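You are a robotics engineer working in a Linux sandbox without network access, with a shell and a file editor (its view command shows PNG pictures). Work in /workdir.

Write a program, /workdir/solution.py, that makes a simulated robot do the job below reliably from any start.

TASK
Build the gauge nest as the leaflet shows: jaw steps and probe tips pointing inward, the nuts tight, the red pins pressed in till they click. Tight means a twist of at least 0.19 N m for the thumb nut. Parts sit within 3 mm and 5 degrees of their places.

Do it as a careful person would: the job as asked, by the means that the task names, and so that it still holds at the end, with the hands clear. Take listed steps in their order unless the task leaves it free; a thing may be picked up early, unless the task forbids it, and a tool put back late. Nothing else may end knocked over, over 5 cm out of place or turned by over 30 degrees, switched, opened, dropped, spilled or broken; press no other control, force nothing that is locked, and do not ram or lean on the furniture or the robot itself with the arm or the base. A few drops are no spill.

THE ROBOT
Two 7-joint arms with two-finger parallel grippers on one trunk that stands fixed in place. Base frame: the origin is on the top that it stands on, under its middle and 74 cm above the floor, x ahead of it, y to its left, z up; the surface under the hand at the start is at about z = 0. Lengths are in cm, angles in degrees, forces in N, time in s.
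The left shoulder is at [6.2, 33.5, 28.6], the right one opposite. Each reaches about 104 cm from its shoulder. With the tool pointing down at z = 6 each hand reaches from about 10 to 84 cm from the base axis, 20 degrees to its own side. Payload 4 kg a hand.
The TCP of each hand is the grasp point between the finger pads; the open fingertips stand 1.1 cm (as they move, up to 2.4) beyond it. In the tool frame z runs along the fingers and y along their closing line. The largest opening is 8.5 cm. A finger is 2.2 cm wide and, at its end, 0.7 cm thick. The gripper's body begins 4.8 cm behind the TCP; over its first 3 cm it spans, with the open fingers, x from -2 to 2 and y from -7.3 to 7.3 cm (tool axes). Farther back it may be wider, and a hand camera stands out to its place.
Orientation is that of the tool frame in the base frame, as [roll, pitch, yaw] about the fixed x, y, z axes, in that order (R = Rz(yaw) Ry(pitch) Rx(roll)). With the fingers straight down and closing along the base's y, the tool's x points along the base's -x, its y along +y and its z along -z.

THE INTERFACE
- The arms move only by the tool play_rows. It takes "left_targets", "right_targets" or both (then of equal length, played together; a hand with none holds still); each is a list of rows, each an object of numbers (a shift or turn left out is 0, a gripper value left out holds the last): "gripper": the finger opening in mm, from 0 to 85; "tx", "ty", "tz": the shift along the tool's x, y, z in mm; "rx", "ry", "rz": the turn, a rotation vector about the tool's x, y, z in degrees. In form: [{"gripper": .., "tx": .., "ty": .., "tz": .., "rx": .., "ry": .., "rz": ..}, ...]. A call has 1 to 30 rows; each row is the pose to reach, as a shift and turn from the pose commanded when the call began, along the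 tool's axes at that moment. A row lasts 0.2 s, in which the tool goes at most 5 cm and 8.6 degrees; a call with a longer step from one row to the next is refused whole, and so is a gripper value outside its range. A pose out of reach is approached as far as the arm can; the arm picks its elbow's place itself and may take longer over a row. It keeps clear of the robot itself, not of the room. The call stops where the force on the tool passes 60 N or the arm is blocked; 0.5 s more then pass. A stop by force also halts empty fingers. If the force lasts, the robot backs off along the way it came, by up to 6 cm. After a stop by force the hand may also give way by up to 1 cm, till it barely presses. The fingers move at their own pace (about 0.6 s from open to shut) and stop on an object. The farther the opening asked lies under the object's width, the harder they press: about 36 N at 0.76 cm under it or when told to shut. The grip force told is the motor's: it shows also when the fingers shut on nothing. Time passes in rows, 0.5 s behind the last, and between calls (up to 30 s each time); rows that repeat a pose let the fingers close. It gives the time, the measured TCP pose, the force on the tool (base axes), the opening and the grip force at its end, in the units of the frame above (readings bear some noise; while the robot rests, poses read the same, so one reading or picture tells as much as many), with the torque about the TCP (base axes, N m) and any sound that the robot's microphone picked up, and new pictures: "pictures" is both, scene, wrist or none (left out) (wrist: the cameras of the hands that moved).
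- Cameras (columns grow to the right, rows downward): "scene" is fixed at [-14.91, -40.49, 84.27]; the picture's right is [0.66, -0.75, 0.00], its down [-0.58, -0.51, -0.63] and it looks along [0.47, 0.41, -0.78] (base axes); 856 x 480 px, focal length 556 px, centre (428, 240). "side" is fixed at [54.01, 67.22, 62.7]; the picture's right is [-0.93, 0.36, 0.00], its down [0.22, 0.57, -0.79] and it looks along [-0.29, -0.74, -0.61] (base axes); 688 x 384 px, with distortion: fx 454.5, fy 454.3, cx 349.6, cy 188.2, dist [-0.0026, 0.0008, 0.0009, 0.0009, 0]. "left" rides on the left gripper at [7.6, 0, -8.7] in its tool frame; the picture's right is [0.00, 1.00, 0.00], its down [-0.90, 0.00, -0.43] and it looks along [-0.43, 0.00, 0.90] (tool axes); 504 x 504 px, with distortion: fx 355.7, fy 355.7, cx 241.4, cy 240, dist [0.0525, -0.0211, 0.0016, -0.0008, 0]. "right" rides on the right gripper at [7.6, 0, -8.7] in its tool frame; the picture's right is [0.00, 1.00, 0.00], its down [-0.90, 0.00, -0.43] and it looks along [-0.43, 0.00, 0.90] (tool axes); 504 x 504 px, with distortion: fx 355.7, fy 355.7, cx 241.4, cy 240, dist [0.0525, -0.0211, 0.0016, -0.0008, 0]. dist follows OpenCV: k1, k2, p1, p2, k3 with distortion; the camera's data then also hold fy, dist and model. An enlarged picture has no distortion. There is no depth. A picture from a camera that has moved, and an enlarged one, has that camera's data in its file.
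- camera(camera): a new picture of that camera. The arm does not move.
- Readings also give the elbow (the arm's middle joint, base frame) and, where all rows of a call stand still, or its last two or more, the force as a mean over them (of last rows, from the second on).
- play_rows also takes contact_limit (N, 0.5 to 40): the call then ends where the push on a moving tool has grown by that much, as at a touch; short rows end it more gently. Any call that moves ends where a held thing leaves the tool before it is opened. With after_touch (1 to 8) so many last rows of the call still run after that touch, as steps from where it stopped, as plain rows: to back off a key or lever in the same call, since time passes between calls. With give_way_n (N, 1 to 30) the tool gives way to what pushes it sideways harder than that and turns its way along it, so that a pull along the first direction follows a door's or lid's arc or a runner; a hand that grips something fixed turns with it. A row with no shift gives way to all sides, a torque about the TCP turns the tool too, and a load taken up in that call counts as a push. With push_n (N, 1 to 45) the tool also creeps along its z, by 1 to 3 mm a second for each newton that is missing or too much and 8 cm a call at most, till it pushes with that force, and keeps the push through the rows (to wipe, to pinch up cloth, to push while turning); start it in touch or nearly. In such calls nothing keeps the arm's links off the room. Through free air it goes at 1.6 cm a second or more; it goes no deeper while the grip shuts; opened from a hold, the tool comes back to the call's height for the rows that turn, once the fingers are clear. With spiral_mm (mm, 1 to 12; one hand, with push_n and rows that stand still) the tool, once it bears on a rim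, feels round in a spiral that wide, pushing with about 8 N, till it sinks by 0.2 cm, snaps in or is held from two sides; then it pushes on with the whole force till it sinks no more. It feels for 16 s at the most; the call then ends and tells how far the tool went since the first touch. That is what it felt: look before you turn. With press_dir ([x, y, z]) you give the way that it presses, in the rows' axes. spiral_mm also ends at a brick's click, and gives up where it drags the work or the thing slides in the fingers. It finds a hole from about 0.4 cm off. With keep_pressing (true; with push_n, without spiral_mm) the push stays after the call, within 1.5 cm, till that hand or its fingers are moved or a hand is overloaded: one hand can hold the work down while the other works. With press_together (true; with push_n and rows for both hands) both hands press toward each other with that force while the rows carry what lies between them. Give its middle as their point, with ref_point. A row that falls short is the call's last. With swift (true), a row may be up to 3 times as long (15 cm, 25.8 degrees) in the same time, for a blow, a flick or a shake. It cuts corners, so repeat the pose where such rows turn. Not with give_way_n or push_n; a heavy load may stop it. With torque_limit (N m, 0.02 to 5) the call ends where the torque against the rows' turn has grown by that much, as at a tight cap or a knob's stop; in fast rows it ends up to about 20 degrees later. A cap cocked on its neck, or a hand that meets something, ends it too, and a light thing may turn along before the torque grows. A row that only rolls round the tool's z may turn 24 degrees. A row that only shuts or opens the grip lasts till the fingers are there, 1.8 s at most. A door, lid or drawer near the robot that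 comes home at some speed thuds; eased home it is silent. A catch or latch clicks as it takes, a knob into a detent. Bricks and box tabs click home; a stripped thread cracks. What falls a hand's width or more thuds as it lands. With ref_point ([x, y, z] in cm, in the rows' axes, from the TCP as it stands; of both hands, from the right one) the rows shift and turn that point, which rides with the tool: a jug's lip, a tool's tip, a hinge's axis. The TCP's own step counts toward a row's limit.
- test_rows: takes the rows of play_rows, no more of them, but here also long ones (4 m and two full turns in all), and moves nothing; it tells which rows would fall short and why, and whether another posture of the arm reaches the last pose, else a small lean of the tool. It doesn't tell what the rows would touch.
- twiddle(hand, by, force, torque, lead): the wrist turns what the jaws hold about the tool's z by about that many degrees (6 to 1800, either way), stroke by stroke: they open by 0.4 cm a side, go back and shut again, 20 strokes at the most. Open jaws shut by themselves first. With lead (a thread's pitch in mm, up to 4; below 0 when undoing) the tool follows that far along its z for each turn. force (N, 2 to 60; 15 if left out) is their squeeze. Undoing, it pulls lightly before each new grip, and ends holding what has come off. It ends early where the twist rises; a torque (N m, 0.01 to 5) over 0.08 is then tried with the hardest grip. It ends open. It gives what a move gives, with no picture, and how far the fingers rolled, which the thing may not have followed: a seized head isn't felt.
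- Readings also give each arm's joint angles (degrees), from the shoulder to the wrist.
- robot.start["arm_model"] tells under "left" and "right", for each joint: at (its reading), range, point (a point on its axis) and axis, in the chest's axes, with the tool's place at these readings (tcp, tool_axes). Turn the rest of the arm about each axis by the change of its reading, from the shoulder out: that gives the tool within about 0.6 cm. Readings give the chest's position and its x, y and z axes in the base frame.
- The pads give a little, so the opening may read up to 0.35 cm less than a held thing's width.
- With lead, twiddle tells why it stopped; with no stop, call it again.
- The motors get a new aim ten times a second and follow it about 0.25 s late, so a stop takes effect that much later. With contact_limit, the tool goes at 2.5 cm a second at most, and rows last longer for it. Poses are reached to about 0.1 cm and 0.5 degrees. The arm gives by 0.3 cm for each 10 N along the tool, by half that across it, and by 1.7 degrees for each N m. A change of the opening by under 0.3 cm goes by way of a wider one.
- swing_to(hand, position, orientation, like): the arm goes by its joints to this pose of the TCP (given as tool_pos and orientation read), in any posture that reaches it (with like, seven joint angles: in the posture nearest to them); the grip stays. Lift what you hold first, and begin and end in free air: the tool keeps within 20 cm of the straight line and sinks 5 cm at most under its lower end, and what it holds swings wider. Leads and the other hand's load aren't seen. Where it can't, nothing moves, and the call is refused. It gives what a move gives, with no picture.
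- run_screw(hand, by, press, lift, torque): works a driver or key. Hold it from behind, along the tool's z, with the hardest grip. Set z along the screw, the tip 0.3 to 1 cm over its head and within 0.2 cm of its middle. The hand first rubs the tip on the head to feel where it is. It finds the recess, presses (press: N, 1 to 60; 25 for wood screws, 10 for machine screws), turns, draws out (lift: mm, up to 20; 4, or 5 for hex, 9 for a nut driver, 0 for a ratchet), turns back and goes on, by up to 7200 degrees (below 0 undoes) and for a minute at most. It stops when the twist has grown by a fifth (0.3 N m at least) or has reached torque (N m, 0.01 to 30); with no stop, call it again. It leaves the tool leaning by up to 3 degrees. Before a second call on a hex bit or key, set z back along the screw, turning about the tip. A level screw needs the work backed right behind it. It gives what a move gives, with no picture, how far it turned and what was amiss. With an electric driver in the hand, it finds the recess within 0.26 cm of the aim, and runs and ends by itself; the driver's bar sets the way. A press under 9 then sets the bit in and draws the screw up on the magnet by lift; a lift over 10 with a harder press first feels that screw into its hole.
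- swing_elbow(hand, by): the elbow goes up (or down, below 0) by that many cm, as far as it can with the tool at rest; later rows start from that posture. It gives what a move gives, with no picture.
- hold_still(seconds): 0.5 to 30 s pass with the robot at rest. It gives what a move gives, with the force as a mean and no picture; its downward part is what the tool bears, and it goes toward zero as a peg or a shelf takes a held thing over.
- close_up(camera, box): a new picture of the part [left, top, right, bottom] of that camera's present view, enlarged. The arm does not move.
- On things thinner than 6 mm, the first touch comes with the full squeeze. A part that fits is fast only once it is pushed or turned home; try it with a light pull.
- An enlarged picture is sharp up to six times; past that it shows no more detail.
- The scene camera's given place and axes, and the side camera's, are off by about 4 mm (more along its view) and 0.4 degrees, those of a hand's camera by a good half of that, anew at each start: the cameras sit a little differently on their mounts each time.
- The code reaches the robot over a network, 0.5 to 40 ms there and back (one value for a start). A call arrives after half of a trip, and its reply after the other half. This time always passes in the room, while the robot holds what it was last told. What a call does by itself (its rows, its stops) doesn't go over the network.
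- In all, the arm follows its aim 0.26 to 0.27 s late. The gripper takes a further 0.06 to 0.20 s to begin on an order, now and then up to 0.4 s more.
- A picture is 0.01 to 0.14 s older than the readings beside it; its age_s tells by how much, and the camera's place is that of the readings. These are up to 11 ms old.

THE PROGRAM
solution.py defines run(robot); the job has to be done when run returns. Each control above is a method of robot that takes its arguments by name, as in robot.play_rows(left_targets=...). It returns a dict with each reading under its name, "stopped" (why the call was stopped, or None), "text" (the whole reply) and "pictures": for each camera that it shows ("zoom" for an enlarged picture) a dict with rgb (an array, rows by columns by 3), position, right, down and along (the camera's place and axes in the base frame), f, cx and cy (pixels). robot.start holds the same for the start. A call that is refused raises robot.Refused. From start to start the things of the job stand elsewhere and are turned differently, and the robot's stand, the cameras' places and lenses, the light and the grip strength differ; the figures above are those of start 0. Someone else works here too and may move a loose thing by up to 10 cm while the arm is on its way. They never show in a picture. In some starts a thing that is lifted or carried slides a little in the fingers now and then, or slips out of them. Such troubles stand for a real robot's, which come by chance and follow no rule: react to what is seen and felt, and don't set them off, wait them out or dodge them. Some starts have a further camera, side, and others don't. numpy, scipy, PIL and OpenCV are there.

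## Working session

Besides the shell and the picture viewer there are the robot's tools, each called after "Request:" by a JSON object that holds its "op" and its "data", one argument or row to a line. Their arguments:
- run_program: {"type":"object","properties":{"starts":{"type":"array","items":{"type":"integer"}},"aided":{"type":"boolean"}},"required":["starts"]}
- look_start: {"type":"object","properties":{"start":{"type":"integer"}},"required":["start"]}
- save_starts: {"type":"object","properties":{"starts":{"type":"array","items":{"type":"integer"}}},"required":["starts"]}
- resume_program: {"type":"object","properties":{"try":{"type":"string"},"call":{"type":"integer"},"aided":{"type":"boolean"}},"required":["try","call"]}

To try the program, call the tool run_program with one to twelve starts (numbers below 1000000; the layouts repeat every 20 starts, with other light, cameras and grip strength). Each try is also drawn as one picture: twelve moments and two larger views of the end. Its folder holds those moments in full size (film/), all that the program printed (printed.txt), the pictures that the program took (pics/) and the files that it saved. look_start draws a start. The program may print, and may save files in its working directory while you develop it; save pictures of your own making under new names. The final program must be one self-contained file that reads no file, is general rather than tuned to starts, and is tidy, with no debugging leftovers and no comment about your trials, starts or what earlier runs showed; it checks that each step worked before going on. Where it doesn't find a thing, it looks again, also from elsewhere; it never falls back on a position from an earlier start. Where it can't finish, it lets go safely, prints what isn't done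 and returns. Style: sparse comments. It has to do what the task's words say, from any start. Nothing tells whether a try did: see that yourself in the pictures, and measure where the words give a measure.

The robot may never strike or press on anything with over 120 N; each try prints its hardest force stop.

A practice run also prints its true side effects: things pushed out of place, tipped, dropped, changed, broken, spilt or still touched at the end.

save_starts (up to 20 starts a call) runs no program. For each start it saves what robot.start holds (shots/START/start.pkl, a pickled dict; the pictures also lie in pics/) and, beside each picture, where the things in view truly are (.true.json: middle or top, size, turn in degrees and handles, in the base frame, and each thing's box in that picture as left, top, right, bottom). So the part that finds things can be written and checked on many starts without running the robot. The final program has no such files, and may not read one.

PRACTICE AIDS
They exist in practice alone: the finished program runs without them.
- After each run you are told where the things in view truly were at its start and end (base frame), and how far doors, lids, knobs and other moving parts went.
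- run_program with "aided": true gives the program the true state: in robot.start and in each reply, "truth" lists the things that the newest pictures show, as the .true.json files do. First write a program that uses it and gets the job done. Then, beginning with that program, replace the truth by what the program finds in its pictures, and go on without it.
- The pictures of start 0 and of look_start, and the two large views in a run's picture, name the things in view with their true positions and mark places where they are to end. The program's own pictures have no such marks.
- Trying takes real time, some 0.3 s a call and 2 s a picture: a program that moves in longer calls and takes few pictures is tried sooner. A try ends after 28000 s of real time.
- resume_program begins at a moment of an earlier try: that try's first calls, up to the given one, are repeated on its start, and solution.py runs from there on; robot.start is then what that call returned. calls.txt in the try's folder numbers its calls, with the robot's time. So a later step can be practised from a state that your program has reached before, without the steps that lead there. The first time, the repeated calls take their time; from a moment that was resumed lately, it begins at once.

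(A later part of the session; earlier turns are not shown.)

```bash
        view.render(self.things)
''','''                self.forget(thing)
        view.render(self.things)
''')
between('e','    def update(self, view):','    def add(self','''    def forget(self, thing):
        self.things.remove(thing)
        self.last_seen[thing.kind] = thing.middle

    def residue(self, view):
        """How much better each tint suits each pixel than what is known to be there, at half size."""
        tint = np.where((view.owner < 0) & ~self.on_table(view.at_height(view.grid(), 0.5), 0.5), ANY, view.tint)
        like = view.like[:, ::2, ::2]
        explained = np.max([like[t] * ndimage.binary_dilation(tint == t) for t in range(ANY)], 0)
        return (like - explained) * ~ndimage.binary_dilation(tint == ANY, iterations=2)

    def examine(self, thing, view):
        """Refits a thing with a close view, trying all its attitudes afresh. False if it is not there."""
        view.render([t for t in self.things if t is not thing])
        seen = self.follow(thing, view)
        fresh = self.identify(view, [thing.kind], view.project(thing.middle), self.residue(view))
        if fresh and norm(fresh.middle - thing.middle) < 2.5:
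            fresh.views = [v for v in thing.views if v is not view]
            if self.follow(fresh, view) and (not seen or merit(fresh, view) > 1.1 * merit(thing, view)):
                thing.T, thing.views, thing.score, seen = fresh.T, fresh.views, fresh.score, True
        if seen is False:
            self.forget(thing)
        return bool(seen)

    def update(self, view):
        """Checks the known loose things against a view, and explains what else shows in it."""
        view.render(self.things)
        gone = [t for t in self.things if t.kind in COUNT and t.seat is None and self.follow(t, view) is False]
        for thing in gone:
            self.forget(thing)
        view.render(self.things)
        tried = []
        for _ in range(25):
            gain, seeds = self.residue(view), []
            blobs, n = ndimage.label(ndimage.binary_opening(gain[ANY] > 0.6, np.ones((2, 2))))
            for k in range(n):
                uv = np.argwhere(blobs == k + 1)[:, ::-1] * 2.0
                seed = uv[np.linalg.norm(uv - uv.mean(0), axis=1).argmin()]
                area = view.read(view.like.transpose(1, 2, 0), uv).sum(0) * 4 / view.pixels(1, view.at_height(seed, 1)) ** 2
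                kinds = [kind for kind, likely in (
                    ('cone', area[BLUE] > 4), ('nut', area[GOLD] > 0.8), ('pin', area[RED] > 0.8),
                    ('probe', area[CAP] > 0.3 and area[GOLD] < 0.8 or area[METAL] > 3), ('jaw', 3 < area[METAL] < 40),
                    ('stand', area[DARK] > 20), ('rest', area[DARK] > 60)) if likely]
                if kinds and sum(norm(seed - s) < 6 for s in tried) < 2:
                    seeds.append((area[ANY], seed, kinds))
            if not seeds:
                break
            _, seed, kinds = max(seeds, key=lambda s: s[0])
            thing = self.identify(view, kinds, seed, gain)
            tried += [seed] if thing and self.add(thing, view) else [seed, seed]

''')
sub('e','''cv2.remap(gain[t], window, None, cv2.INTER_LINEAR)''','''cv2.remap(gain[t], window / 2, None, cv2.INTER_LINEAR)''')
sub('e','''class Scene:
''','''def merit(thing, view):
    """The length of edge that a thing explains, with a bonus for its usual attitude."""
    return view.judge(thing, thing.T)[2] * (0.8 if rest_of(thing.kind, thing.T)[0] else 1)


class Scene:
''')
sub('e','''                shown, thing.score, length = view.judge(thing, thing.T)
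                if shown > 0.6 and thing.score > GOOD:
                    found.append((length * (0.8 if rest else 1), thing))
        return max(found, key=lambda f: f[0])[1] if found else None''','''                shown, thing.score, _ = view.judge(thing, thing.T)
                if shown > 0.6 and thing.score > GOOD:
                    found.append(thing)
        return max(found, key=lambda t: merit(t, view), default=None)''')
sub('e','for rest, T in self.guesses','for T in self.guesses')
sub('e','return [(i, T) for i in range','return [T for i in range')
E
python3 - <<'E'
import pickle
for s in range(20):
    d=pickle.load(open(f'/workdir/shots/{s}/start.pkl','rb')); print(s,d['left_tool_pos'],d['right_tool_pos'],d['chest position'],[round(v) for v in d['right_joint angles']])
E
```

```text
0 [45.38, 7.38, 36.17] [45.09, -30.33, 27.83] [-0.0, -0.01, 28.58] [-46, 40, -89, 95, 41, 85, 134]
1 [44.09, 13.02, 26.02] [50.04, -40.74, 29.34] [0.0, -0.01, 28.58] [30, 28, 63, 86, -25, 81, -145]
2 [45.96, 2.05, 36.15] [47.4, -52.28, 27.23] [-0.0, -0.0, 28.57] [1, 24, 39, 87, -16, 74, -140]
3 [44.87, 10.08, 30.8] [52.45, -28.54, 26.66] [-0.02, 0.0, 28.59] [-32, 40, -69, 83, 37, 82, 143]
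4 [42.58, 17.3, 30.1] [41.11, -20.55, 35.79] [-0.0, -0.02, 28.59] [-32, 21, -73, 87, 20, 87, 139]
5 [43.21, 32.9, 31.05] [37.52, -2.72, 34.36] [0.0, -0.0, 28.57] [44, 17, 0, 79, 0, 84, 136]
6 [45.17, 8.6, 28.94] [41.52, -19.77, 34.39] [0.0, -0.01, 28.58] [-26, 18, -62, 88, 16, 83, 143]
7 [39.58, 23.46, 34.39] [36.7, -8.27, 35.2] [0.0, 0.01, 28.56] [25, 12, -18, 85, 4, 83, 138]
8 [43.56, 14.72, 26.26] [37.06, -27.2, 32.82] [-0.01, 0.01, 28.6] [119, -32, 73, 103, 30, 88, 130]
9 [45.88, 3.0, 36.15] [46.59, -28.05, 28.77] [-0.0, 0.01, 28.58] [-41, 38, -84, 91, 38, 85, 135]
10 [43.98, 13.44, 25.39] [54.06, -39.4, 25.45] [0.01, 0.0, 28.58] [25, 33, 55, 84, -27, 77, -148]
11 [51.26, 17.99, 25.84] [46.59, -28.06, 29.4] [-0.01, 0.0, 28.58] [-41, 38, -83, 90, 38, 86, 136]
12 [49.0, 23.51, 25.83] [43.42, -15.08, 25.76] [-0.0, 0.0, 28.57] [-2, 22, -38, 94, 14, 69, 141]
13 [44.07, 13.16, 34.52] [43.43, -15.08, 31.5] [0.01, 0.01, 28.58] [-4, 20, -41, 86, 13, 79, 142]
14 [50.22, 37.54, 27.39] [43.73, -14.28, 29.46] [-0.0, -0.0, 28.58] [-1, 20, -38, 88, 13, 76, 141]
15 [53.74, 7.94, 30.74] [52.87, -41.22, 28.06] [-0.01, 0.0, 28.57] [25, 32, 59, 82, -27, 81, -146]
16 [42.3, 18.03, 35.11] [43.19, -15.73, 34.71] [-0.01, 0.02, 28.58] [-7, 18, -45, 82, 13, 84, 143]
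17 [46.18, 28.69, 28.45] [45.21, -8.46, 27.13] [-0.01, -0.02, 28.58] [12, 26, -30, 84, 13, 74, 137]
18 [53.69, 8.56, 27.24] [47.82, -42.42, 30.82] [-0.01, -0.01, 28.56] [30, 25, 65, 88, -23, 82, -144]
19 [43.57, 14.65, 31.14] [47.0, -27.31, 32.39] [0.0, 0.0, 28.6] [-38, 34, -79, 85, 33, 88, 140]
```

```bash
cd /workdir; ls -la src tools; wc -l src/*.py; cat src/a_geom.py src/b_models.py
```

```text
src:
total 100
drwxr-xr-x 2 agent agent  4096 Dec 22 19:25 .
drwxr-xr-x 9 agent agent  4096 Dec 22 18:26 ..
-rw-r--r-- 1 agent agent  7526 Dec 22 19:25 a_geom.py
-rw-r--r-- 1 agent agent  5923 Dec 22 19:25 b_models.py
-rw-r--r-- 1 agent agent 11038 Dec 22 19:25 c_vision.py
-rw-r--r-- 1 agent agent  6649 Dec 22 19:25 d_arm.py
-rw-r--r-- 1 agent agent 12670 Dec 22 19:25 e_scene.py
-rw-r--r-- 1 agent agent 11579 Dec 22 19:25 f_plan.py
-rw-r--r-- 1 agent agent 17964 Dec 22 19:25 g_job.py
-rw-r--r-- 1 agent agent  4981 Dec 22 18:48 x0.py

tools:
total 40
drwxr-xr-x 2 agent agent 4096 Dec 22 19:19 .
drwxr-xr-x 9 agent agent 4096 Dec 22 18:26 ..
-rw-r--r-- 1 agent agent 1997 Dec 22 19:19 dev.py
-rw-r--r-- 1 agent agent 1281 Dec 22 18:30 lm.py
-rw-r--r-- 1 agent agent 3911 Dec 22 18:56 meas.py
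-rw-r--r-- 1 agent agent  560 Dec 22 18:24 mont.py
-rw-r--r-- 1 agent agent  411 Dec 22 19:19 sub.py
-rw-r--r-- 1 agent agent 5800 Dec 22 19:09 survey009.py
-rw-r--r-- 1 agent agent  281 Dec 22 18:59 truth.py
  203 src/a_geom.py
  138 src/b_models.py
  214 src/c_vision.py
  151 src/d_arm.py
  231 src/e_scene.py
  211 src/f_plan.py
  380 src/g_job.py
   94 src/x0.py
 1622 total
"""Builds the gauge nest: cone, jaws, thumb nuts, probes, locking pins.

Lengths are in cm and angles in degrees. A pose is a 4x4 matrix.
"""
import collections
import functools
import math

import cv2
import numpy as np
from scipy import ndimage
from scipy.spatial import cKDTree
from scipy.spatial.transform import Rotation

X, Y, Z = np.eye(3)


# ---------------------------------------------------------------- poses

def unit(v):
    v = np.asarray(v, float)
    return v / (np.linalg.norm(v, axis=-1, keepdims=True) + 1e-12)


def rot(axis, angle):
    x, y, z = unit(axis)
    k = np.array([[0, -z, y], [z, 0, -x], [-y, x, 0]])
    a = math.radians(angle)
    return np.eye(3) + math.sin(a) * k + (1 - math.cos(a)) * k @ k


def pose(p=(0, 0, 0), R=None):
    T = np.eye(4)
    T[:3, 3] = p
    if R is not None:
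        T[:3, :3] = R
    return T


def turn(axis, angle):
    return pose(R=rot(axis, angle))


def inv(T):
    return pose(-T[:3, :3].T @ T[:3, 3], T[:3, :3].T)


def apply(T, P):
    return np.asarray(P, float) @ T[:3, :3].T + T[:3, 3]


def shifted(T, d):
    return pose(T[:3, 3] + d, T[:3, :3])


def nudge(v):
    """Pose of a shift v[:3] and a rotation vector v[3:] in radians."""
    return pose(v[:3], Rotation.from_rotvec(v[3:]).as_matrix())


def rotvec(R):
    return Rotation.from_matrix(R).as_rotvec(degrees=True)


def angle_between(a, b):
    return math.degrees(math.acos(np.clip(unit(a) @ unit(b), -1, 1)))


def align(a, b):
    """The smallest rotation that takes direction a to direction b."""
    axis = np.cross(unit(a), unit(b))
    if np.linalg.norm(axis) < 1e-6:
        axis = np.cross(a, X if abs(unit(a)[0]) < 0.9 else Y)
    return rot(axis, angle_between(a, b))


def heading(v):
    return math.degrees(math.atan2(v[1], v[0]))


def polar(r, angle, z=0.0):
    return np.array([r * math.cos(math.radians(angle)), r * math.sin(math.radians(angle)), z])


def wrap(a):
    return (a + 180) % 360 - 180


def norm(v):
    return float(np.linalg.norm(v))


# ---------------------------------------------------------------- solids

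class Shape:
    """A union of convex pieces, with the edges that show in a picture."""

    def __init__(self, step=0.25):
        self.step = step
        self.pieces, self.tints, self.hulls, self.cones = [], [], [], []
        self.points, self.tangents = np.zeros((0, 3)), np.zeros((0, 3))
        self.marks = []

    def _piece(self, normals, anchors, corners, tint, T):
        n = unit(normals) @ T[:3, :3].T
        self.pieces.append((n, np.sum(n * apply(T, anchors), 1)))
        self.hulls.append(apply(T, corners))
        self.tints.append(tint)
        self.centres = np.array([h.mean(0) for h in self.hulls])
        self.radii = np.array([np.linalg.norm(h - c, axis=1).max() for h, c in zip(self.hulls, self.centres)])
        self.reach = float((np.linalg.norm(self.centres, axis=1) + self.radii).max())

    def _edge(self, P, tangents, T, flat):
        """A flat edge shows without a corner, as the rim of a hole or an inlay does."""
        self.marks += range(len(self.points), len(self.points) + len(P) * flat)
        self.points = np.vstack([self.points, apply(T, P)])
        self.tangents = np.vstack([self.tangents, unit(tangents) @ T[:3, :3].T])

    def _count(self, length, least):
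        return max(least, int(length / self.step))

    def line(self, a, b, T=np.eye(4), flat=False):
        a, b = np.asarray(a, float), np.asarray(b, float)
        n = self._count(norm(b - a), 1)
        self._edge(a + np.outer((np.arange(n) + 0.5) / n, b - a), np.tile(b - a, (n, 1)), T, flat)
        return self

    def ring(self, r, z, T=np.eye(4), flat=False):
        n = min(self._count(6.3 * r, 12), 120)
        a = np.arange(n) * 2 * math.pi / n
        c, s = np.cos(a), np.sin(a)
        self._edge(np.c_[r * c, r * s, np.full(n, z)], np.c_[-s, c, 0 * a], T, flat)
        return self

    def prism(self, x0, x1, section, tint, T=np.eye(4), edges=True):
        """A convex (y, z) section drawn out along x."""
        s = np.array(section, float)
        d = np.roll(s, -1, 0) - s
        n = np.c_[d[:, 1], -d[:, 0]]
        n *= np.sign(np.sum(n * (s - s.mean(0)), 1))[:, None]
        a, b = np.c_[np.full(len(s), x0), s], np.c_[np.full(len(s), x1), s]
        self._piece(np.vstack([np.c_[np.zeros(len(s)), n], -X, X]), np.vstack([a, a[0], b[0]]),
                    np.vstack([a, b]), tint, T)
        for i in range(len(s) if edges else 0):
            self.line(a[i], b[i], T).line(a[i - 1], a[i], T).line(b[i - 1], b[i], T)
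        return self

    def box(self, x, y, z, tint, T=np.eye(4), edges=True):
        return self.prism(*x, [(y[0], z[0]), (y[1], z[0]), (y[1], z[1]), (y[0], z[1])], tint, T, edges)

    def lathe(self, profile, tint, T=np.eye(4), edges=True, sides=20):
        """A convex (radius, z) profile turned about z."""
        a = np.arange(sides) * 2 * math.pi / sides
        out = np.c_[np.cos(a), np.sin(a), 0 * a]
        normals, anchors = [[-Z, Z]], [[Z * profile[0][1], Z * profile[-1][1]]]
        for (r0, z0), (r1, z1) in zip(profile, profile[1:]):
            normals.append(out * (z1 - z0) + Z * (r0 - r1))
            anchors.append(out * r0 + Z * z0)
            if edges:
                self.cones.append((T, r0, z0, r1, z1, self._count(z1 - z0, 1)))
        self._piece(np.vstack(normals), np.vstack(anchors), np.vstack([out * r + Z * z for r, z in profile]), tint, T)
        for r, z in profile if edges else ():
            self.ring(r, z, T)
        return self

    def outline(self, eye):
        """Points on all edges and contours, with their tangents, for a camera at eye."""
        P, D = [self.points], [self.tangents]
        for T, r0, z0, r1, z1, n in self.cones:
            e = apply(inv(T), eye)
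            c = (r0 + (r1 - r0) * (e[2] - z0) / (z1 - z0)) / (math.hypot(e[0], e[1]) + 1e-9)
            for side in (-1, 1):
                a = heading(e) + side * math.degrees(math.acos(np.clip(c, -1, 1)))
                p0, p1 = apply(T, [polar(r0, a, z0), polar(r1, a, z1)])
                P.append(p0 + np.outer((np.arange(n) + 0.5) / n, p1 - p0))
                D.append(np.tile(unit(p1 - p0) * (abs(c) < 0.97), (n, 1)))
        return np.vstack(P), np.vstack(D)

    def cast(self, eye, rays):
        """Distance, piece and normal of the first hit along each unit ray."""
        far = np.full(len(rays), np.inf)
        piece, normal = np.full(len(rays), -1), np.zeros((len(rays), 3))
        to = self.centres - eye
        near = np.sum(to * to, 1) - (rays @ to.T) ** 2 < self.radii ** 2 * 1.1
        for k in np.flatnonzero(near.any(0)):
            n, d = self.pieces[k]
            i = np.flatnonzero(near[:, k])
            rate = rays[i] @ n.T + 1e-12
            t = (d - n @ eye) / rate
            ins = np.where(rate < 0, t, -np.inf)
            enter = ins.max(1)
            hit = (enter < np.where(rate > 0, t, np.inf).min(1)) & (enter > 0) & (enter < far[i])
            far[i[hit]], piece[i[hit]], normal[i[hit]] = enter[hit], k, n[ins.argmax(1)[hit]]
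        return far, piece, normal

    def gaps(self, P, slack, limit):
        """For each nearby piece, its least distance from the points less their slack."""
        out = []
        near = np.linalg.norm(P[:, None] - self.centres, axis=2) - slack[:, None] < self.radii + limit
        for k in np.flatnonzero(near.any(0)):
            n, d = self.pieces[k]
            out.append(((P[near[:, k]] @ n.T - d).max(1) - slack[near[:, k]]).min())
        return out


# ---------------------------------------------------------------- the kit

MAT, METAL, DARK, RED, GOLD, BLUE, CAP, ANY = range(8)
PLATE_TOP, PLATE_RADIUS, STUD_RADIUS = 1.2, 12.2, 6.41
JAW_HOLE = -1.03


def plate_shape():
    s = Shape(0.3).lathe([(PLATE_RADIUS, 0), (PLATE_RADIUS, PLATE_TOP)], METAL, edges=False, sides=48)
    s.ring(PLATE_RADIUS - 0.03, PLATE_TOP, flat=True)
    s.lathe([(0.59, PLATE_TOP), (0.59, 3.0), (0.46, 3.17)], METAL)
    s.box((-11.3, -9.7), (-2.8, 2.8), (1.1, PLATE_TOP + 0.01), ANY, edges=False)
    for side in (-1, 1):
        s.box((-1.25, 1.25), (11.5, 14.7), (0, 0.5), METAL, turn(Z, 90 + 90 * side), edges=False)
    for angle in (0, 120, 240):
        T = turn(Z, angle)
        for x0, x1 in ((5.57, 6.35), (8.92, 9.4), (9.93, 11.66)):
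            s.box((x0, x1), (-1.03, 0.91), (PLATE_TOP, 2.88), DARK, T)
            for k, outer in ((-1, 1.03), (1, 0.91)):
                wall = [(0.635, 2.88), (outer, 2.88), (outer, 3.78), (0.8, 3.78), (0.635, 3.53)]
                s.prism(x0, x1, [(k * y, z) for y, z in wall], DARK, T)
        s.lathe([(0.61, PLATE_TOP), (0.61, 4.1)], DARK, T @ pose([11.07, 1.25, 0]))
        T = turn(Z, angle + 60)
        for k in (-1, 1):
            rail = [(1.05, PLATE_TOP), (1.49, PLATE_TOP), (1.49, 1.8), (1.19, 1.8), (1.05, 1.55)]
            s.prism(3.61, 7.8, [(k * y, z) for y, z in rail], DARK, T)
        s.lathe([(0.285, PLATE_TOP), (0.285, 4.15), (0.2, 4.3)], METAL, T @ pose([STUD_RADIUS, 0, 0]))
    return s


def cone_shape():
    s = Shape(0.2).lathe([(2.7, 0), (2.7, 2.55), (1.32, 3.6)], BLUE, sides=32)
    return s.lathe([(1.3, 3.6), (1.3, 5.05), (1.15, 5.2)], BLUE)


def jaw_shape():
    """The step is at the +x end."""
    s = Shape(0.15).box((-2.4, 1.28), (-0.98, 0.98), (0, 1.8), METAL)
    s.box((1.28, 2.36), (-0.98, 0.98), (0, 1.0), METAL)
    for z, y in ((0, -0.63), (1.8, 0.63)):
        s.ring(0.38, z, pose([JAW_HOLE, 0, 0]), flat=True).line((1.35, y, 1.0), (2.3, y, 1.0), flat=True)
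    return s


def nut_shape():
    s = Shape(0.12).lathe([(0.73, 0), (0.73, 0.65)], GOLD).lathe([(1.21, 0.65), (1.21, 1.72)], GOLD)
    return s.ring(0.37, 1.72, flat=True).ring(0.37, 0, flat=True)


def probe_shape():
    """The red tip is at the +z end."""
    s = Shape(0.15).lathe([(0.4, -4.4), (0.55, -4.2), (0.56, -3.23)], CAP)
    s.lathe([(0.6, -3.23), (0.6, 3.16)], METAL).lathe([(0.835, -1.32), (0.835, -0.93)], METAL)
    return s.lathe([(0.335, 3.16), (0.29, 3.85)], DARK).lathe([(0.19, 3.85), (0.19, 4.22), (0.06, 4.33)], RED)


def pin_shape():
    s = Shape(0.1).lathe([(0.18, 0), (0.27, 0.12), (0.27, 1.35)], METAL)
    return s.lathe([(1.1, 1.35), (1.1, 1.69)], RED).lathe([(0.745, 1.69), (0.745, 2.87), (0.62, 3.0)], RED)


def stand_shape():
    s = Shape(0.4).box((-6.2, 6.2), (-1.8, 1.8), (0, 0.6), DARK)
    for x in (-4, 0, 4):
        s.lathe([(0.85, 0.6), (0.85, 2.5)], DARK, pose([x, 0, 0]))
    return s


def rest_shape():
    s = Shape(0.5).box((-5.5, 5.5), (-6.2, 6.2), (0, 0.8), DARK)
    for y in (-2.2, 2.2):
        s.box((-4.9, 4.9), (y - 0.45, y + 0.45), (0.8, 2.5), DARK, edges=False)
    return s


def leaflet_shape():
    """An easel whose front foot lies along x, leaning back toward +y."""
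    s = Shape(1.0).prism(-21, 21, [(0, 0), (0.3, 0), (1.1, 1.6), (0.8, 1.6)], METAL)
    s.prism(-21, 21, [(0.8, 1.6), (1.1, 1.6), (13.6, 26.5), (13.3, 26.5)], ANY)
    return s.prism(-21, 21, [(0.3, 0), (19.3, 0), (19.3, 0.3), (13.6, 26.5)], ANY, edges=False)


SHAPES = dict(plate=plate_shape(), cone=cone_shape(), jaw=jaw_shape(), nut=nut_shape(), probe=probe_shape(),
              pin=pin_shape(), stand=stand_shape(), rest=rest_shape(), leaflet=leaflet_shape())


class Thing:
    def __init__(self, kind, T, shape=None):
        self.kind, self.T, self.shape = kind, T, shape or SHAPES[kind]
        self.views, self.score, self.seat = [], 0.0, None
        corners = np.vstack(self.shape.hulls)
        self.centre, self.size = (corners.min(0) + corners.max(0)) / 2, np.ptp(corners, axis=0).max() / 2

    @property
    def middle(self):
        return apply(self.T, self.centre)


# ---------------------------------------------------------------- the robot's body

def fingertip(opening):
    """How far the fingers reach beyond the TCP."""
    return math.sqrt(5.7 ** 2 - (opening / 2 - 0.6) ** 2) - 3.28


@functools.lru_cache(None)
def hand_shape(opening):
    h, tip = opening / 2, fingertip(opening)
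    s = Shape(0.4)
    for k in (-1, 1):
        for x, section in ((1.1, [(h, tip), (h + 0.75, tip), (h + 0.75, tip - 3.8), (h, tip - 3.8)]),
                           (0.7, [(h, tip - 0.65), (h + 1.42, tip - 0.65), (h + 1.42, tip - 4), (h, tip - 4)])):
            s.prism(-x, x, [(k * y, z) for y, z in section], ANY)
    s.step = 1.0
    for k in (-1, 1):
        for x, section in ((1.4, [(h + 0.1, tip - 3.9), (h + 1.5, tip - 3.9), (h + 3.2, tip - 4.8),
                                  (h + 3.2, tip - 5.8), (h + 0.1, tip - 5.8)]),
                           (2.0, [(h + 0.1, tip - 5.2), (h + 3.2, tip - 5.4), (7.3, -8.5), (0.6, -9.5)])):
            s.prism(-x, x, [(k * y, z) for y, z in section], ANY)
    s.box((-2, 2), (-4.3, 4.3), (-10, -4.8), ANY).box((-5.5, -3.2), (-2, 2), (-12.5, -8.4), ANY)
    s.box((-3.8, 3.8), (-3.8, 3.8), (-17, -8), ANY).box((3.8, 8.3), (-4.7, 4.7), (-17, -14), ANY)
    for y in (-1.4, 1.4):
        corners = [(6.3, y, -9.3), (8.8, y, -8.2), (10.2, y, -10.7), (7.5, y, -11.9)]
        for i in range(4):
            s.line(corners[i - 1], corners[i])
    return s


def rod(shape, a, b, radius):
    a, b = np.asarray(a, float), np.asarray(b, float)
    return shape.lathe([(radius, 0), (radius, norm(b - a))], ANY, pose(a, align(Z, b - a)), edges=False, sides=12)


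def mast_shape():
    s = rod(rod(Shape(), (0, 0, 0), (0, 0, 8), 4.7), (0, 0, 8), (-32, 0, 90), 2.4)
    return s.box((-13.5, 7.5), (-3, 3), (7.5, 11), ANY, edges=False)
```

```bash
cd /workdir; cat src/c_vision.py src/d_arm.py
```

```text
# ---------------------------------------------------------------- pictures

def ramp(v, low, high):
    return np.clip((v - low) / (high - low), 0, 1)


def chroma(rgb):
    """Log red over green, log blue over green, log green."""
    r, g, b = np.log(cv2.GaussianBlur(rgb, (0, 0), 1.0) + 10).transpose(2, 0, 1)
    return np.stack([r - g, b - g, g])


def mat_colour(rgb):
    c = chroma(rgb)
    green = (c[0] < -0.12) & (c[1] < -0.03)
    return np.median(c[:, green], 1) if green.mean() > 0.1 else None


def tint_layers(rgb, mat):
    """How well each pixel suits each tint, judged against the colour of the mat."""
    u, v, level = chroma(rgb) - (mat + [0.26, 0.17, 0]).astype(np.float32)[:, None, None]
    green, yellow = ramp(-2.7 * u - 1.76 * v, 0.35, 0.65), 0.55 * u - 0.84 * v
    red = ramp(u, 0.12, 0.3) * ramp(u + v, -0.05, 0.05)
    blue = ramp(v, 0.15, 0.3)
    cap = ramp(yellow, 0.05, 0.1) * ramp(-u, 0.06, 0.12) * (v > -0.45)
    gold = ramp(yellow, 0.12, 0.25) * (1 - cap) * (1 - red)
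    plain = 1 - np.max([red, blue, cap, gold], 0)
    metal = plain * (1 - green)
    gold = np.maximum(gold, 0.5 * (rgb[..., :2].min(2) > 240))
    return np.float32([plain * green, metal, metal * ramp(-level, 0.2, 0.6), red, gold, blue, cap, np.ones_like(red)])


class View:
    """One undistorted picture of a hand camera, and what is believed to be in it."""

    def __init__(self, picture, arm, body):
        u, _, v = np.linalg.svd(np.c_[picture['right'], picture['down'], picture['along']])
        self.given, self.arm, self.body = pose(picture['position'], u @ v), arm, body
        self.f, self.centre = picture['f'], np.array([picture['cx'], picture['cy']]) - 0.4
        self.rgb = picture['rgb'].astype(np.float32)
        self.size = len(self.rgb)
        self.relief = cv2.GaussianBlur(np.sqrt(self.rgb + 4), (0, 0), 0.8)
        if arm.mat is None:
            arm.mat = mat_colour(self.rgb)
        self.like = tint_layers(self.rgb, np.array([-0.26, -0.17, 5.0]) if arm.mat is None else arm.mat)

    @property
    def camera(self):
        return self.given @ self.arm.mount

    @property
    def eye(self):
        return self.camera[:3, 3]

    def project(self, P):
        q = apply(inv(self.camera), P)
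        return q[..., :2] / np.maximum(q[..., 2:], 1e-3) * self.f + self.centre

    def rays(self, uv):
        q = (np.asarray(uv, float) - self.centre) / self.f
        return unit(np.concatenate([q, np.ones_like(q[..., :1])], -1)) @ self.camera[:3, :3].T

    def at_height(self, uv, z):
        rays = self.rays(uv)
        return self.eye + rays * (z - self.eye[2]) / np.minimum(rays[..., 2:], -1e-3)

    def inside(self, uv, border=0):
        return ((uv >= border) & (uv <= self.size - 1 - border)).all(-1)

    def read(self, layer, uv):
        """Values of a layer of any resolution at picture coordinates."""
        i = np.clip((uv + 0.5) * (len(layer) / self.size), 0, len(layer) - 1).astype(int)
        return layer[i[..., 1], i[..., 0]]

    def grid(self):
        steps = np.arange(0.5, self.size, 2)
        return np.stack(np.meshgrid(steps, steps), -1)

    def render(self, things):
        """Half-size layers: the distance, tint and index of the nearest known thing."""
        shape = (self.size // 2,) * 2
        self.things = []
        self.depth, self.tint, self.owner = np.full(shape, 1e3, np.float32), np.full(shape, MAT), np.full(shape, -1)
        self.bundle = self.rays(self.grid()).reshape(-1, 3)
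        for thing in self.body + things:
            self.draw(thing)

    def draw(self, thing):
        eye = apply(inv(thing.T), self.eye)
        to = thing.T[:3, 3] - self.eye
        i = np.flatnonzero(to @ to - (self.bundle @ to) ** 2 < thing.shape.reach ** 2)
        far, piece, _ = thing.shape.cast(eye, self.bundle[i] @ thing.T[:3, :3])
        front = far < self.depth.flat[i]
        i = i[front]
        self.depth.flat[i], self.owner.flat[i] = far[front], len(self.things)
        self.tint.flat[i] = np.array(thing.shape.tints)[piece[front]]
        self.things.append(thing)

    def hidden(self, P, thing, spread=0):
        """Which points lie behind something other than the thing."""
        uv, far = self.project(P), np.linalg.norm(P - self.eye, axis=-1)
        own = self.things.index(thing) if thing in self.things else -2
        out = ~self.inside(uv, 4)
        for d in ((0, 0), (-1, -1), (-1, 1), (1, -1), (1, 1))[:5 if spread else 1]:
            at = uv + np.multiply(d, spread)
            out |= (self.read(self.depth, at) < far - 0.6) & (self.read(self.owner, at) != own)
        return out

    def edges(self, thing, T):
        """Visible edge points of a thing at pose T, their normals in the picture and the tints on both sides."""
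        shape, eye = thing.shape, apply(inv(T), self.eye)
        P, along = shape.outline(eye)
        far = np.linalg.norm(P - eye, axis=1)
        side = np.cross(unit(P - eye), along)
        ok = np.linalg.norm(side, axis=1) > 0.3
        side = 0.025 * unit(side)
        hit, piece, normal = (a.reshape(2, len(P), *a.shape[1:])
                              for a in shape.cast(eye, unit(np.vstack([P + side, P - side]) - eye)))
        hit, tint = np.minimum(hit, 1e3), np.array(shape.tints + [-1])[piece]
        sharp = (abs(hit[0] - hit[1]) > 0.3) | (np.sum(normal[0] * normal[1], 1) < 0.85) | (tint[0] != tint[1])
        sharp[shape.marks] = True
        ok &= sharp & (hit.max(0) > far - 0.12) & (hit.min(0) < far + 0.3)
        W = apply(T, P)
        ok &= ~self.hidden(W, thing, 3)
        return W[ok], unit(self.project(apply(T, P + side)[ok]) - self.project(W[ok])), tint[:, ok]

    def snap(self, uv, normals, tints, span):
        """Offset along each normal to the likeliest edge within the span, its strength and its colour match."""
        s = np.arange(-span - 1, span + 1.01, 0.5)
        line = (uv[:, None] + normals[:, None] * s[:, None]).astype(np.float32)
        across = np.c_[-normals[:, 1], normals[:, 0]][:, None].astype(np.float32)
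        profile = sum(cv2.remap(self.relief, line + k * across, None, cv2.INTER_LINEAR,
                                borderMode=cv2.BORDER_REPLICATE) for k in (-1.5, 0, 1.5)) / 3
        slope, s = np.linalg.norm(profile[:, 2:] - profile[:, :-2], axis=2), s[1:-1]
        peaks = slope[:, 1:-1] * ((slope[:, 1:-1] >= slope[:, 2:]) & (slope[:, 1:-1] >= slope[:, :-2]))
        match = 1
        for tint, other, way in ((tints[0], tints[1], 1), (tints[1], tints[0], -1)):
            x, y = np.rint(line[:, 2:-2] + 2.5 * way * normals[:, None]).clip(0, self.size - 1).astype(int).T
            like = self.like[np.where(tint < 0, other, tint), y, x]
            match = match * np.where(tint < 0, 1 - 0.7 * like, 0.15 + 0.85 * like).T
        i = np.arange(len(uv))
        k = (np.sqrt(peaks) * (0.1 + match) * np.exp(-0.5 * (s[1:-1] / span) ** 2)).argmax(1)
        a, b, c = slope[i, k], slope[i, k + 1], slope[i, k + 2]
        return s[k + 1] + 0.25 * np.clip((a - c) / (a - 2 * b + c - 1e-9), -2, 2), peaks[i, k], match[i, k]

    def patch(self, thing, T, cell):
        """A grid of picture points over the thing at pose T, with its distance and tint at each."""
        uv = self.project(apply(T, np.vstack(thing.shape.hulls))).clip(-self.size, 2 * self.size)
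        grid = np.stack(np.meshgrid(*(np.arange(a, b + cell, cell) for a, b in zip(uv.min(0), uv.max(0)))), -1)
        far, piece, _ = thing.shape.cast(apply(inv(T), self.eye), self.rays(grid).reshape(-1, 3) @ T[:3, :3])
        return grid, far.reshape(grid.shape[:2]), np.array(thing.shape.tints + [-1])[piece].reshape(grid.shape[:2])

    def pixels(self, length, P):
        return length * self.f / max(apply(inv(self.camera), P)[2], 5)

    def judge(self, thing, T):
        """How much of the thing at pose T is in sight, how well it matches, and the length of edge that it explains."""
        grid, far, tint = self.patch(thing, T, self.pixels(thing.shape.step, T[:3, 3]))
        uv, far, tint = grid[tint >= 0], far[tint >= 0], tint[tint >= 0]
        shown = ~self.hidden(self.eye + self.rays(uv) * far[:, None], thing)
        W, normals, tints = self.edges(thing, T)
        if shown.sum() < 10 or len(W) < 10:
            return 0.0, 0.0, 0.0
        groups = [self.read(self.like[t], uv[shown & (tint == t)]) for t in set(tint[shown])]
        colour = np.average([g.mean() for g in groups], weights=[len(g) ** 0.3 for g in groups])
        near = max(1.2, self.pixels(0.06, T[:3, 3]))
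        offset, strength, _ = self.snap(self.project(W), normals, tints, math.ceil(2 * near))
        support = ramp(strength, 0.1, 0.45) * np.exp(-0.5 * (offset / near) ** 2)
        return shown.mean(), support.mean() * colour, (support - 0.3).sum() * thing.shape.step * colour


def fit(thing, T, views, sigma, spans, axes=np.eye(3), prior=None, arm=None):
    """The pose near T at which the thing's edges meet those in the views.

    sigma is the trust in the prior pose, as shifts (cm) and turns (degrees) about the given axes.
    spans are the search distances of the rounds, in cm. With an arm, its camera mount is fitted too.
    """
    prior = T if prior is None else prior
    scale = np.r_[1, 1, 1, [math.pi / 180] * 3]
    sigma = np.r_[np.multiply(sigma, scale), np.array([0.3, 0.3, 0.4, 0.5, 0.5, 0.5]) * scale * (1 if arm else 1e-5)]
    middle = thing.centre
    for span in spans:
        centre, rows = apply(T, middle), []
        for view in views:
            W, normals, tints = view.edges(thing, T)
            if len(W) < 5:
                continue
            C = view.camera
            q = apply(inv(C), W)
            pixel = q[:, 2] / view.f
            reach = max(1.5, span / pixel.mean())
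            offset, strength, match = view.snap(view.project(W), normals, tints, math.ceil(2 * reach) / 2)
            g = np.c_[normals, -np.sum(normals * q[:, :2], 1) / q[:, 2]]
            w = g @ C[:3, :3].T
            weight = ramp(strength, 0.1, 0.9) * (0.2 + match) / (0.04 + pixel) ** 2
            rows.append(np.c_[w @ axes, np.cross(W - centre, w) @ axes, -g, -np.cross(q, g),
                              offset * pixel, weight, reach * pixel])
        if not rows:
            break
        rows = np.vstack(rows)
        J, error, weight, reach = rows[:, :12], rows[:, 12], rows[:, 13], rows[:, 14]
        mount = arm.mount if arm else np.eye(4)
        drift = np.r_[(centre - apply(prior, middle)) @ axes, np.radians(rotvec(T[:3, :3] @ prior[:3, :3].T)) @ axes,
                      mount[:3, 3], np.radians(rotvec(mount[:3, :3]))]
        step = np.zeros(12)
        for tolerance in (1.0, 0.6, 0.4, 0.3, 0.3):
            w = weight / (1 + ((error - J @ step) / (tolerance * reach)) ** 2) ** 2
            step = np.linalg.solve(J.T @ (J * w[:, None]) + np.diag(sigma ** -2), J.T @ (w * error) - drift / sigma ** 2)
        T = pose(centre) @ nudge(np.r_[axes @ step[:3], axes @ step[3:6]]) @ pose(-centre) @ T
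        if arm:
            arm.mount = arm.mount @ nudge(step[6:])
    return T


# ---------------------------------------------------------------- arms

UPPER_ARM, FOREARM, WRIST = 42.1, 31.4, 30.95
DOWN = np.diag([-1.0, 1.0, -1.0])
LENS, SIGHT = np.array([7.6, 0, -8.7]), unit([-0.43, 0, 0.9])


class Trouble(Exception):
    """A step went wrong; looking again and retrying may mend it."""


class Slipped(Trouble):
    pass


class Link:
    """The robot with its latest readings."""

    def __init__(self, robot):
        self.robot, self.reply = robot, robot.start

    def call(self, control, **arguments):
        try:
            reply = getattr(self.robot, control)(**arguments)
        except self.robot.Refused as refusal:
            raise Trouble(f'{control} was refused: {refusal}')
        if 'left_tool_pos' in reply:
            self.reply = reply
        return reply


class Arm:
    def __init__(self, link, name):
        self.link, self.name, self.side = link, name, 1 if name == 'left' else -1
        self.shoulder = np.array([6, 33 * self.side, 28.6])
        self.aim, self.mount, self.mat, self.nest = self.tool, np.eye(4), None, None
        self.held, self.hold, self.width = None, None, 0.0
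        self.home = self.facing((34, 44 if self.side > 0 else -38, 30), -60 * self.side, 10)

    def reading(self, key):
        return np.array(self.link.reply[f'{self.name}_{key}'], float)

    @property
    def tool(self):
        return pose(self.reading('tool_pos'), Rotation.from_euler('xyz', self.reading('orientation'), True).as_matrix())

    @property
    def joints(self):
        return self.reading('joint angles')

    @property
    def opening(self):
        return float(np.clip(self.reading('gripper_width'), 0, 8.5))

    def facing(self, p, roll, tilt):
        """A downward tool pose at p. At roll 0 the camera is on the far side; tilt turns it to look straight down."""
        return pose(p, rot(Z, heading(p - self.shoulder) + 180 + roll) @ DOWN @ rot(Y, tilt))

    def solve(self, T):
        """Joint angles with the elbow up for a tool pose, or None."""
        w = T[:3, 3] - WRIST * T[:3, 2] - self.shoulder
        d, azimuth = norm(w), heading(w)
        if not 26.8 < d < 72 or abs(azimuth) > 135:
            return None
        elbow = 180 - math.degrees(math.acos((UPPER_ARM ** 2 + FOREARM ** 2 - d * d) / (2 * UPPER_ARM * FOREARM)))
        lift = angle_between(w, Z) - math.degrees(math.acos((UPPER_ARM ** 2 + d * d - FOREARM ** 2) / (2 * UPPER_ARM * d)))
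        M = (rot(Z, azimuth) @ rot(Y, lift + elbow)).T @ T[:3, :3] @ rot(Z, 180)
        a, b, c = heading(M[:, 2]), angle_between(M[:, 2], Z), heading([-M[2, 0], M[2, 1]])
        if abs(a) > 90:
            a, b, c = wrap(a + 180), -b, wrap(c + 180)
        if abs(b) > 110 or abs(c) > 160 or lift < -5:
            return None
        return np.array([-self.side * azimuth, lift, 0, elbow, self.side * a, b, self.side * c])

    def forward(self, q):
        """Elbow, wrist and tool pose for joint angles."""
        R = rot(Z, -self.side * q[0]) @ rot(Y, q[1])
        elbow = self.shoulder + UPPER_ARM * R[:, 2]
        R = R @ rot(Z, self.side * q[2]) @ rot(Y, q[3])
        wrist = elbow + FOREARM * R[:, 2]
        R = R @ rot(Z, self.side * q[4]) @ rot(Y, q[5]) @ rot(Z, self.side * q[6] + 180)
        return elbow, wrist, pose(wrist + WRIST * R[:, 2], R)

    def column(self):
        return Thing('robot', np.eye(4), rod(Shape(), self.shoulder * [1, 1, 0], self.shoulder + 5 * Z, 4.9))

    def limbs(self, q, opening):
        elbow, wrist, tool = self.forward(q)
        links = rod(rod(Shape(), self.shoulder, elbow, 6), elbow, wrist, 5.5)
        rod(links, wrist, apply(tool, [0, 0, -16]), 4.5)
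        return [Thing('robot', np.eye(4), links), Thing('robot', tool, hand_shape(round(opening, 1)))]

    def body(self):
        links, hand = self.limbs(self.joints, self.opening)
        hand.T = self.tool
        return [links, hand, self.column()]

    def envelope(self, q, opening):
        """Points of the hand and arm, each with the room that it needs around it."""
        elbow, wrist, tool = self.forward(q)
        hand = hand_shape(round(opening, 1)).points
        joints = [(2 * self.shoulder + elbow) / 3, elbow, wrist, apply(tool, [0, 0, -19])]
        spine = np.vstack([np.linspace(a, b, 7) for a, b in zip(joints, joints[1:])])
        slack = np.clip(0.1 * (fingertip(opening) - hand[:, 2] - 1.5), 0, 0.8)
        return np.vstack([apply(tool, hand), spine]), np.r_[slack, np.full(len(spine), 5.5)]

    def moved(self, reply, target):
        """Books a finished move, and notices a lost load."""
        self.aim = self.tool if reply['stopped'] or target is None else target
        if self.held and (self.opening < self.width - 0.6 or 'left the' in (reply['stopped'] or '')):
            raise Slipped(f'the {self.held.kind} slipped out')
        return reply

    def play(self, rows, target, **options):
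        return self.moved(self.link.call('play_rows', **{f'{self.name}_targets': rows}, **options), target)

    def rows(self, poses):
        steps = [inv(self.aim) @ T for T in poses]
        return [dict(zip(('tx', 'ty', 'tz', 'rx', 'ry', 'rz'), np.r_[10 * D[:3, 3], rotvec(D[:3, :3])].tolist()))
                for D in steps]

    def line(self, T, step=3.0, **options):
        """A straight move. True if it got there."""
        D = inv(self.aim) @ T
        shift, spin = D[:3, 3], np.radians(rotvec(D[:3, :3]))
        n = int(np.clip(math.ceil(max(norm(shift) / step, norm(spin) / 0.12)), 1, 30))
        reply = self.play(self.rows([self.aim @ nudge(np.r_[shift, spin] * (k + 1) / n) for k in range(n)]), T, **options)
        if norm(self.tool[:3, 3] - T[:3, 3]) > 0.6:
            self.aim = self.tool
            return False
        return not reply['stopped']

    def rise(self, height, step=3.0):
        return self.line(shifted(self.aim, height * Z), step)

    def swing(self, T):
        orientation = Rotation.from_matrix(T[:3, :3]).as_euler('xyz', True)
        reply = self.link.call('swing_to', hand=self.name, position=T[:3, 3].tolist(),
                               orientation=orientation.tolist(), like=self.solve(T).tolist())
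        if self.moved(reply, T)['stopped'] or norm(self.tool[:3, 3] - T[:3, 3]) > 1:
            self.aim = self.tool
            raise Trouble(f'the {self.name} arm did not get through')

    def fingers(self, opening):
        self.play([{'gripper': float(np.clip(10 * opening, 0, 85))}], self.aim)

    def push(self, force, rows=8, **options):
        """Presses straight down."""
        return self.play([{'tz': 0}] * rows, None, push_n=force, press_dir=(-self.aim[2, :3]).tolist(), **options)
```

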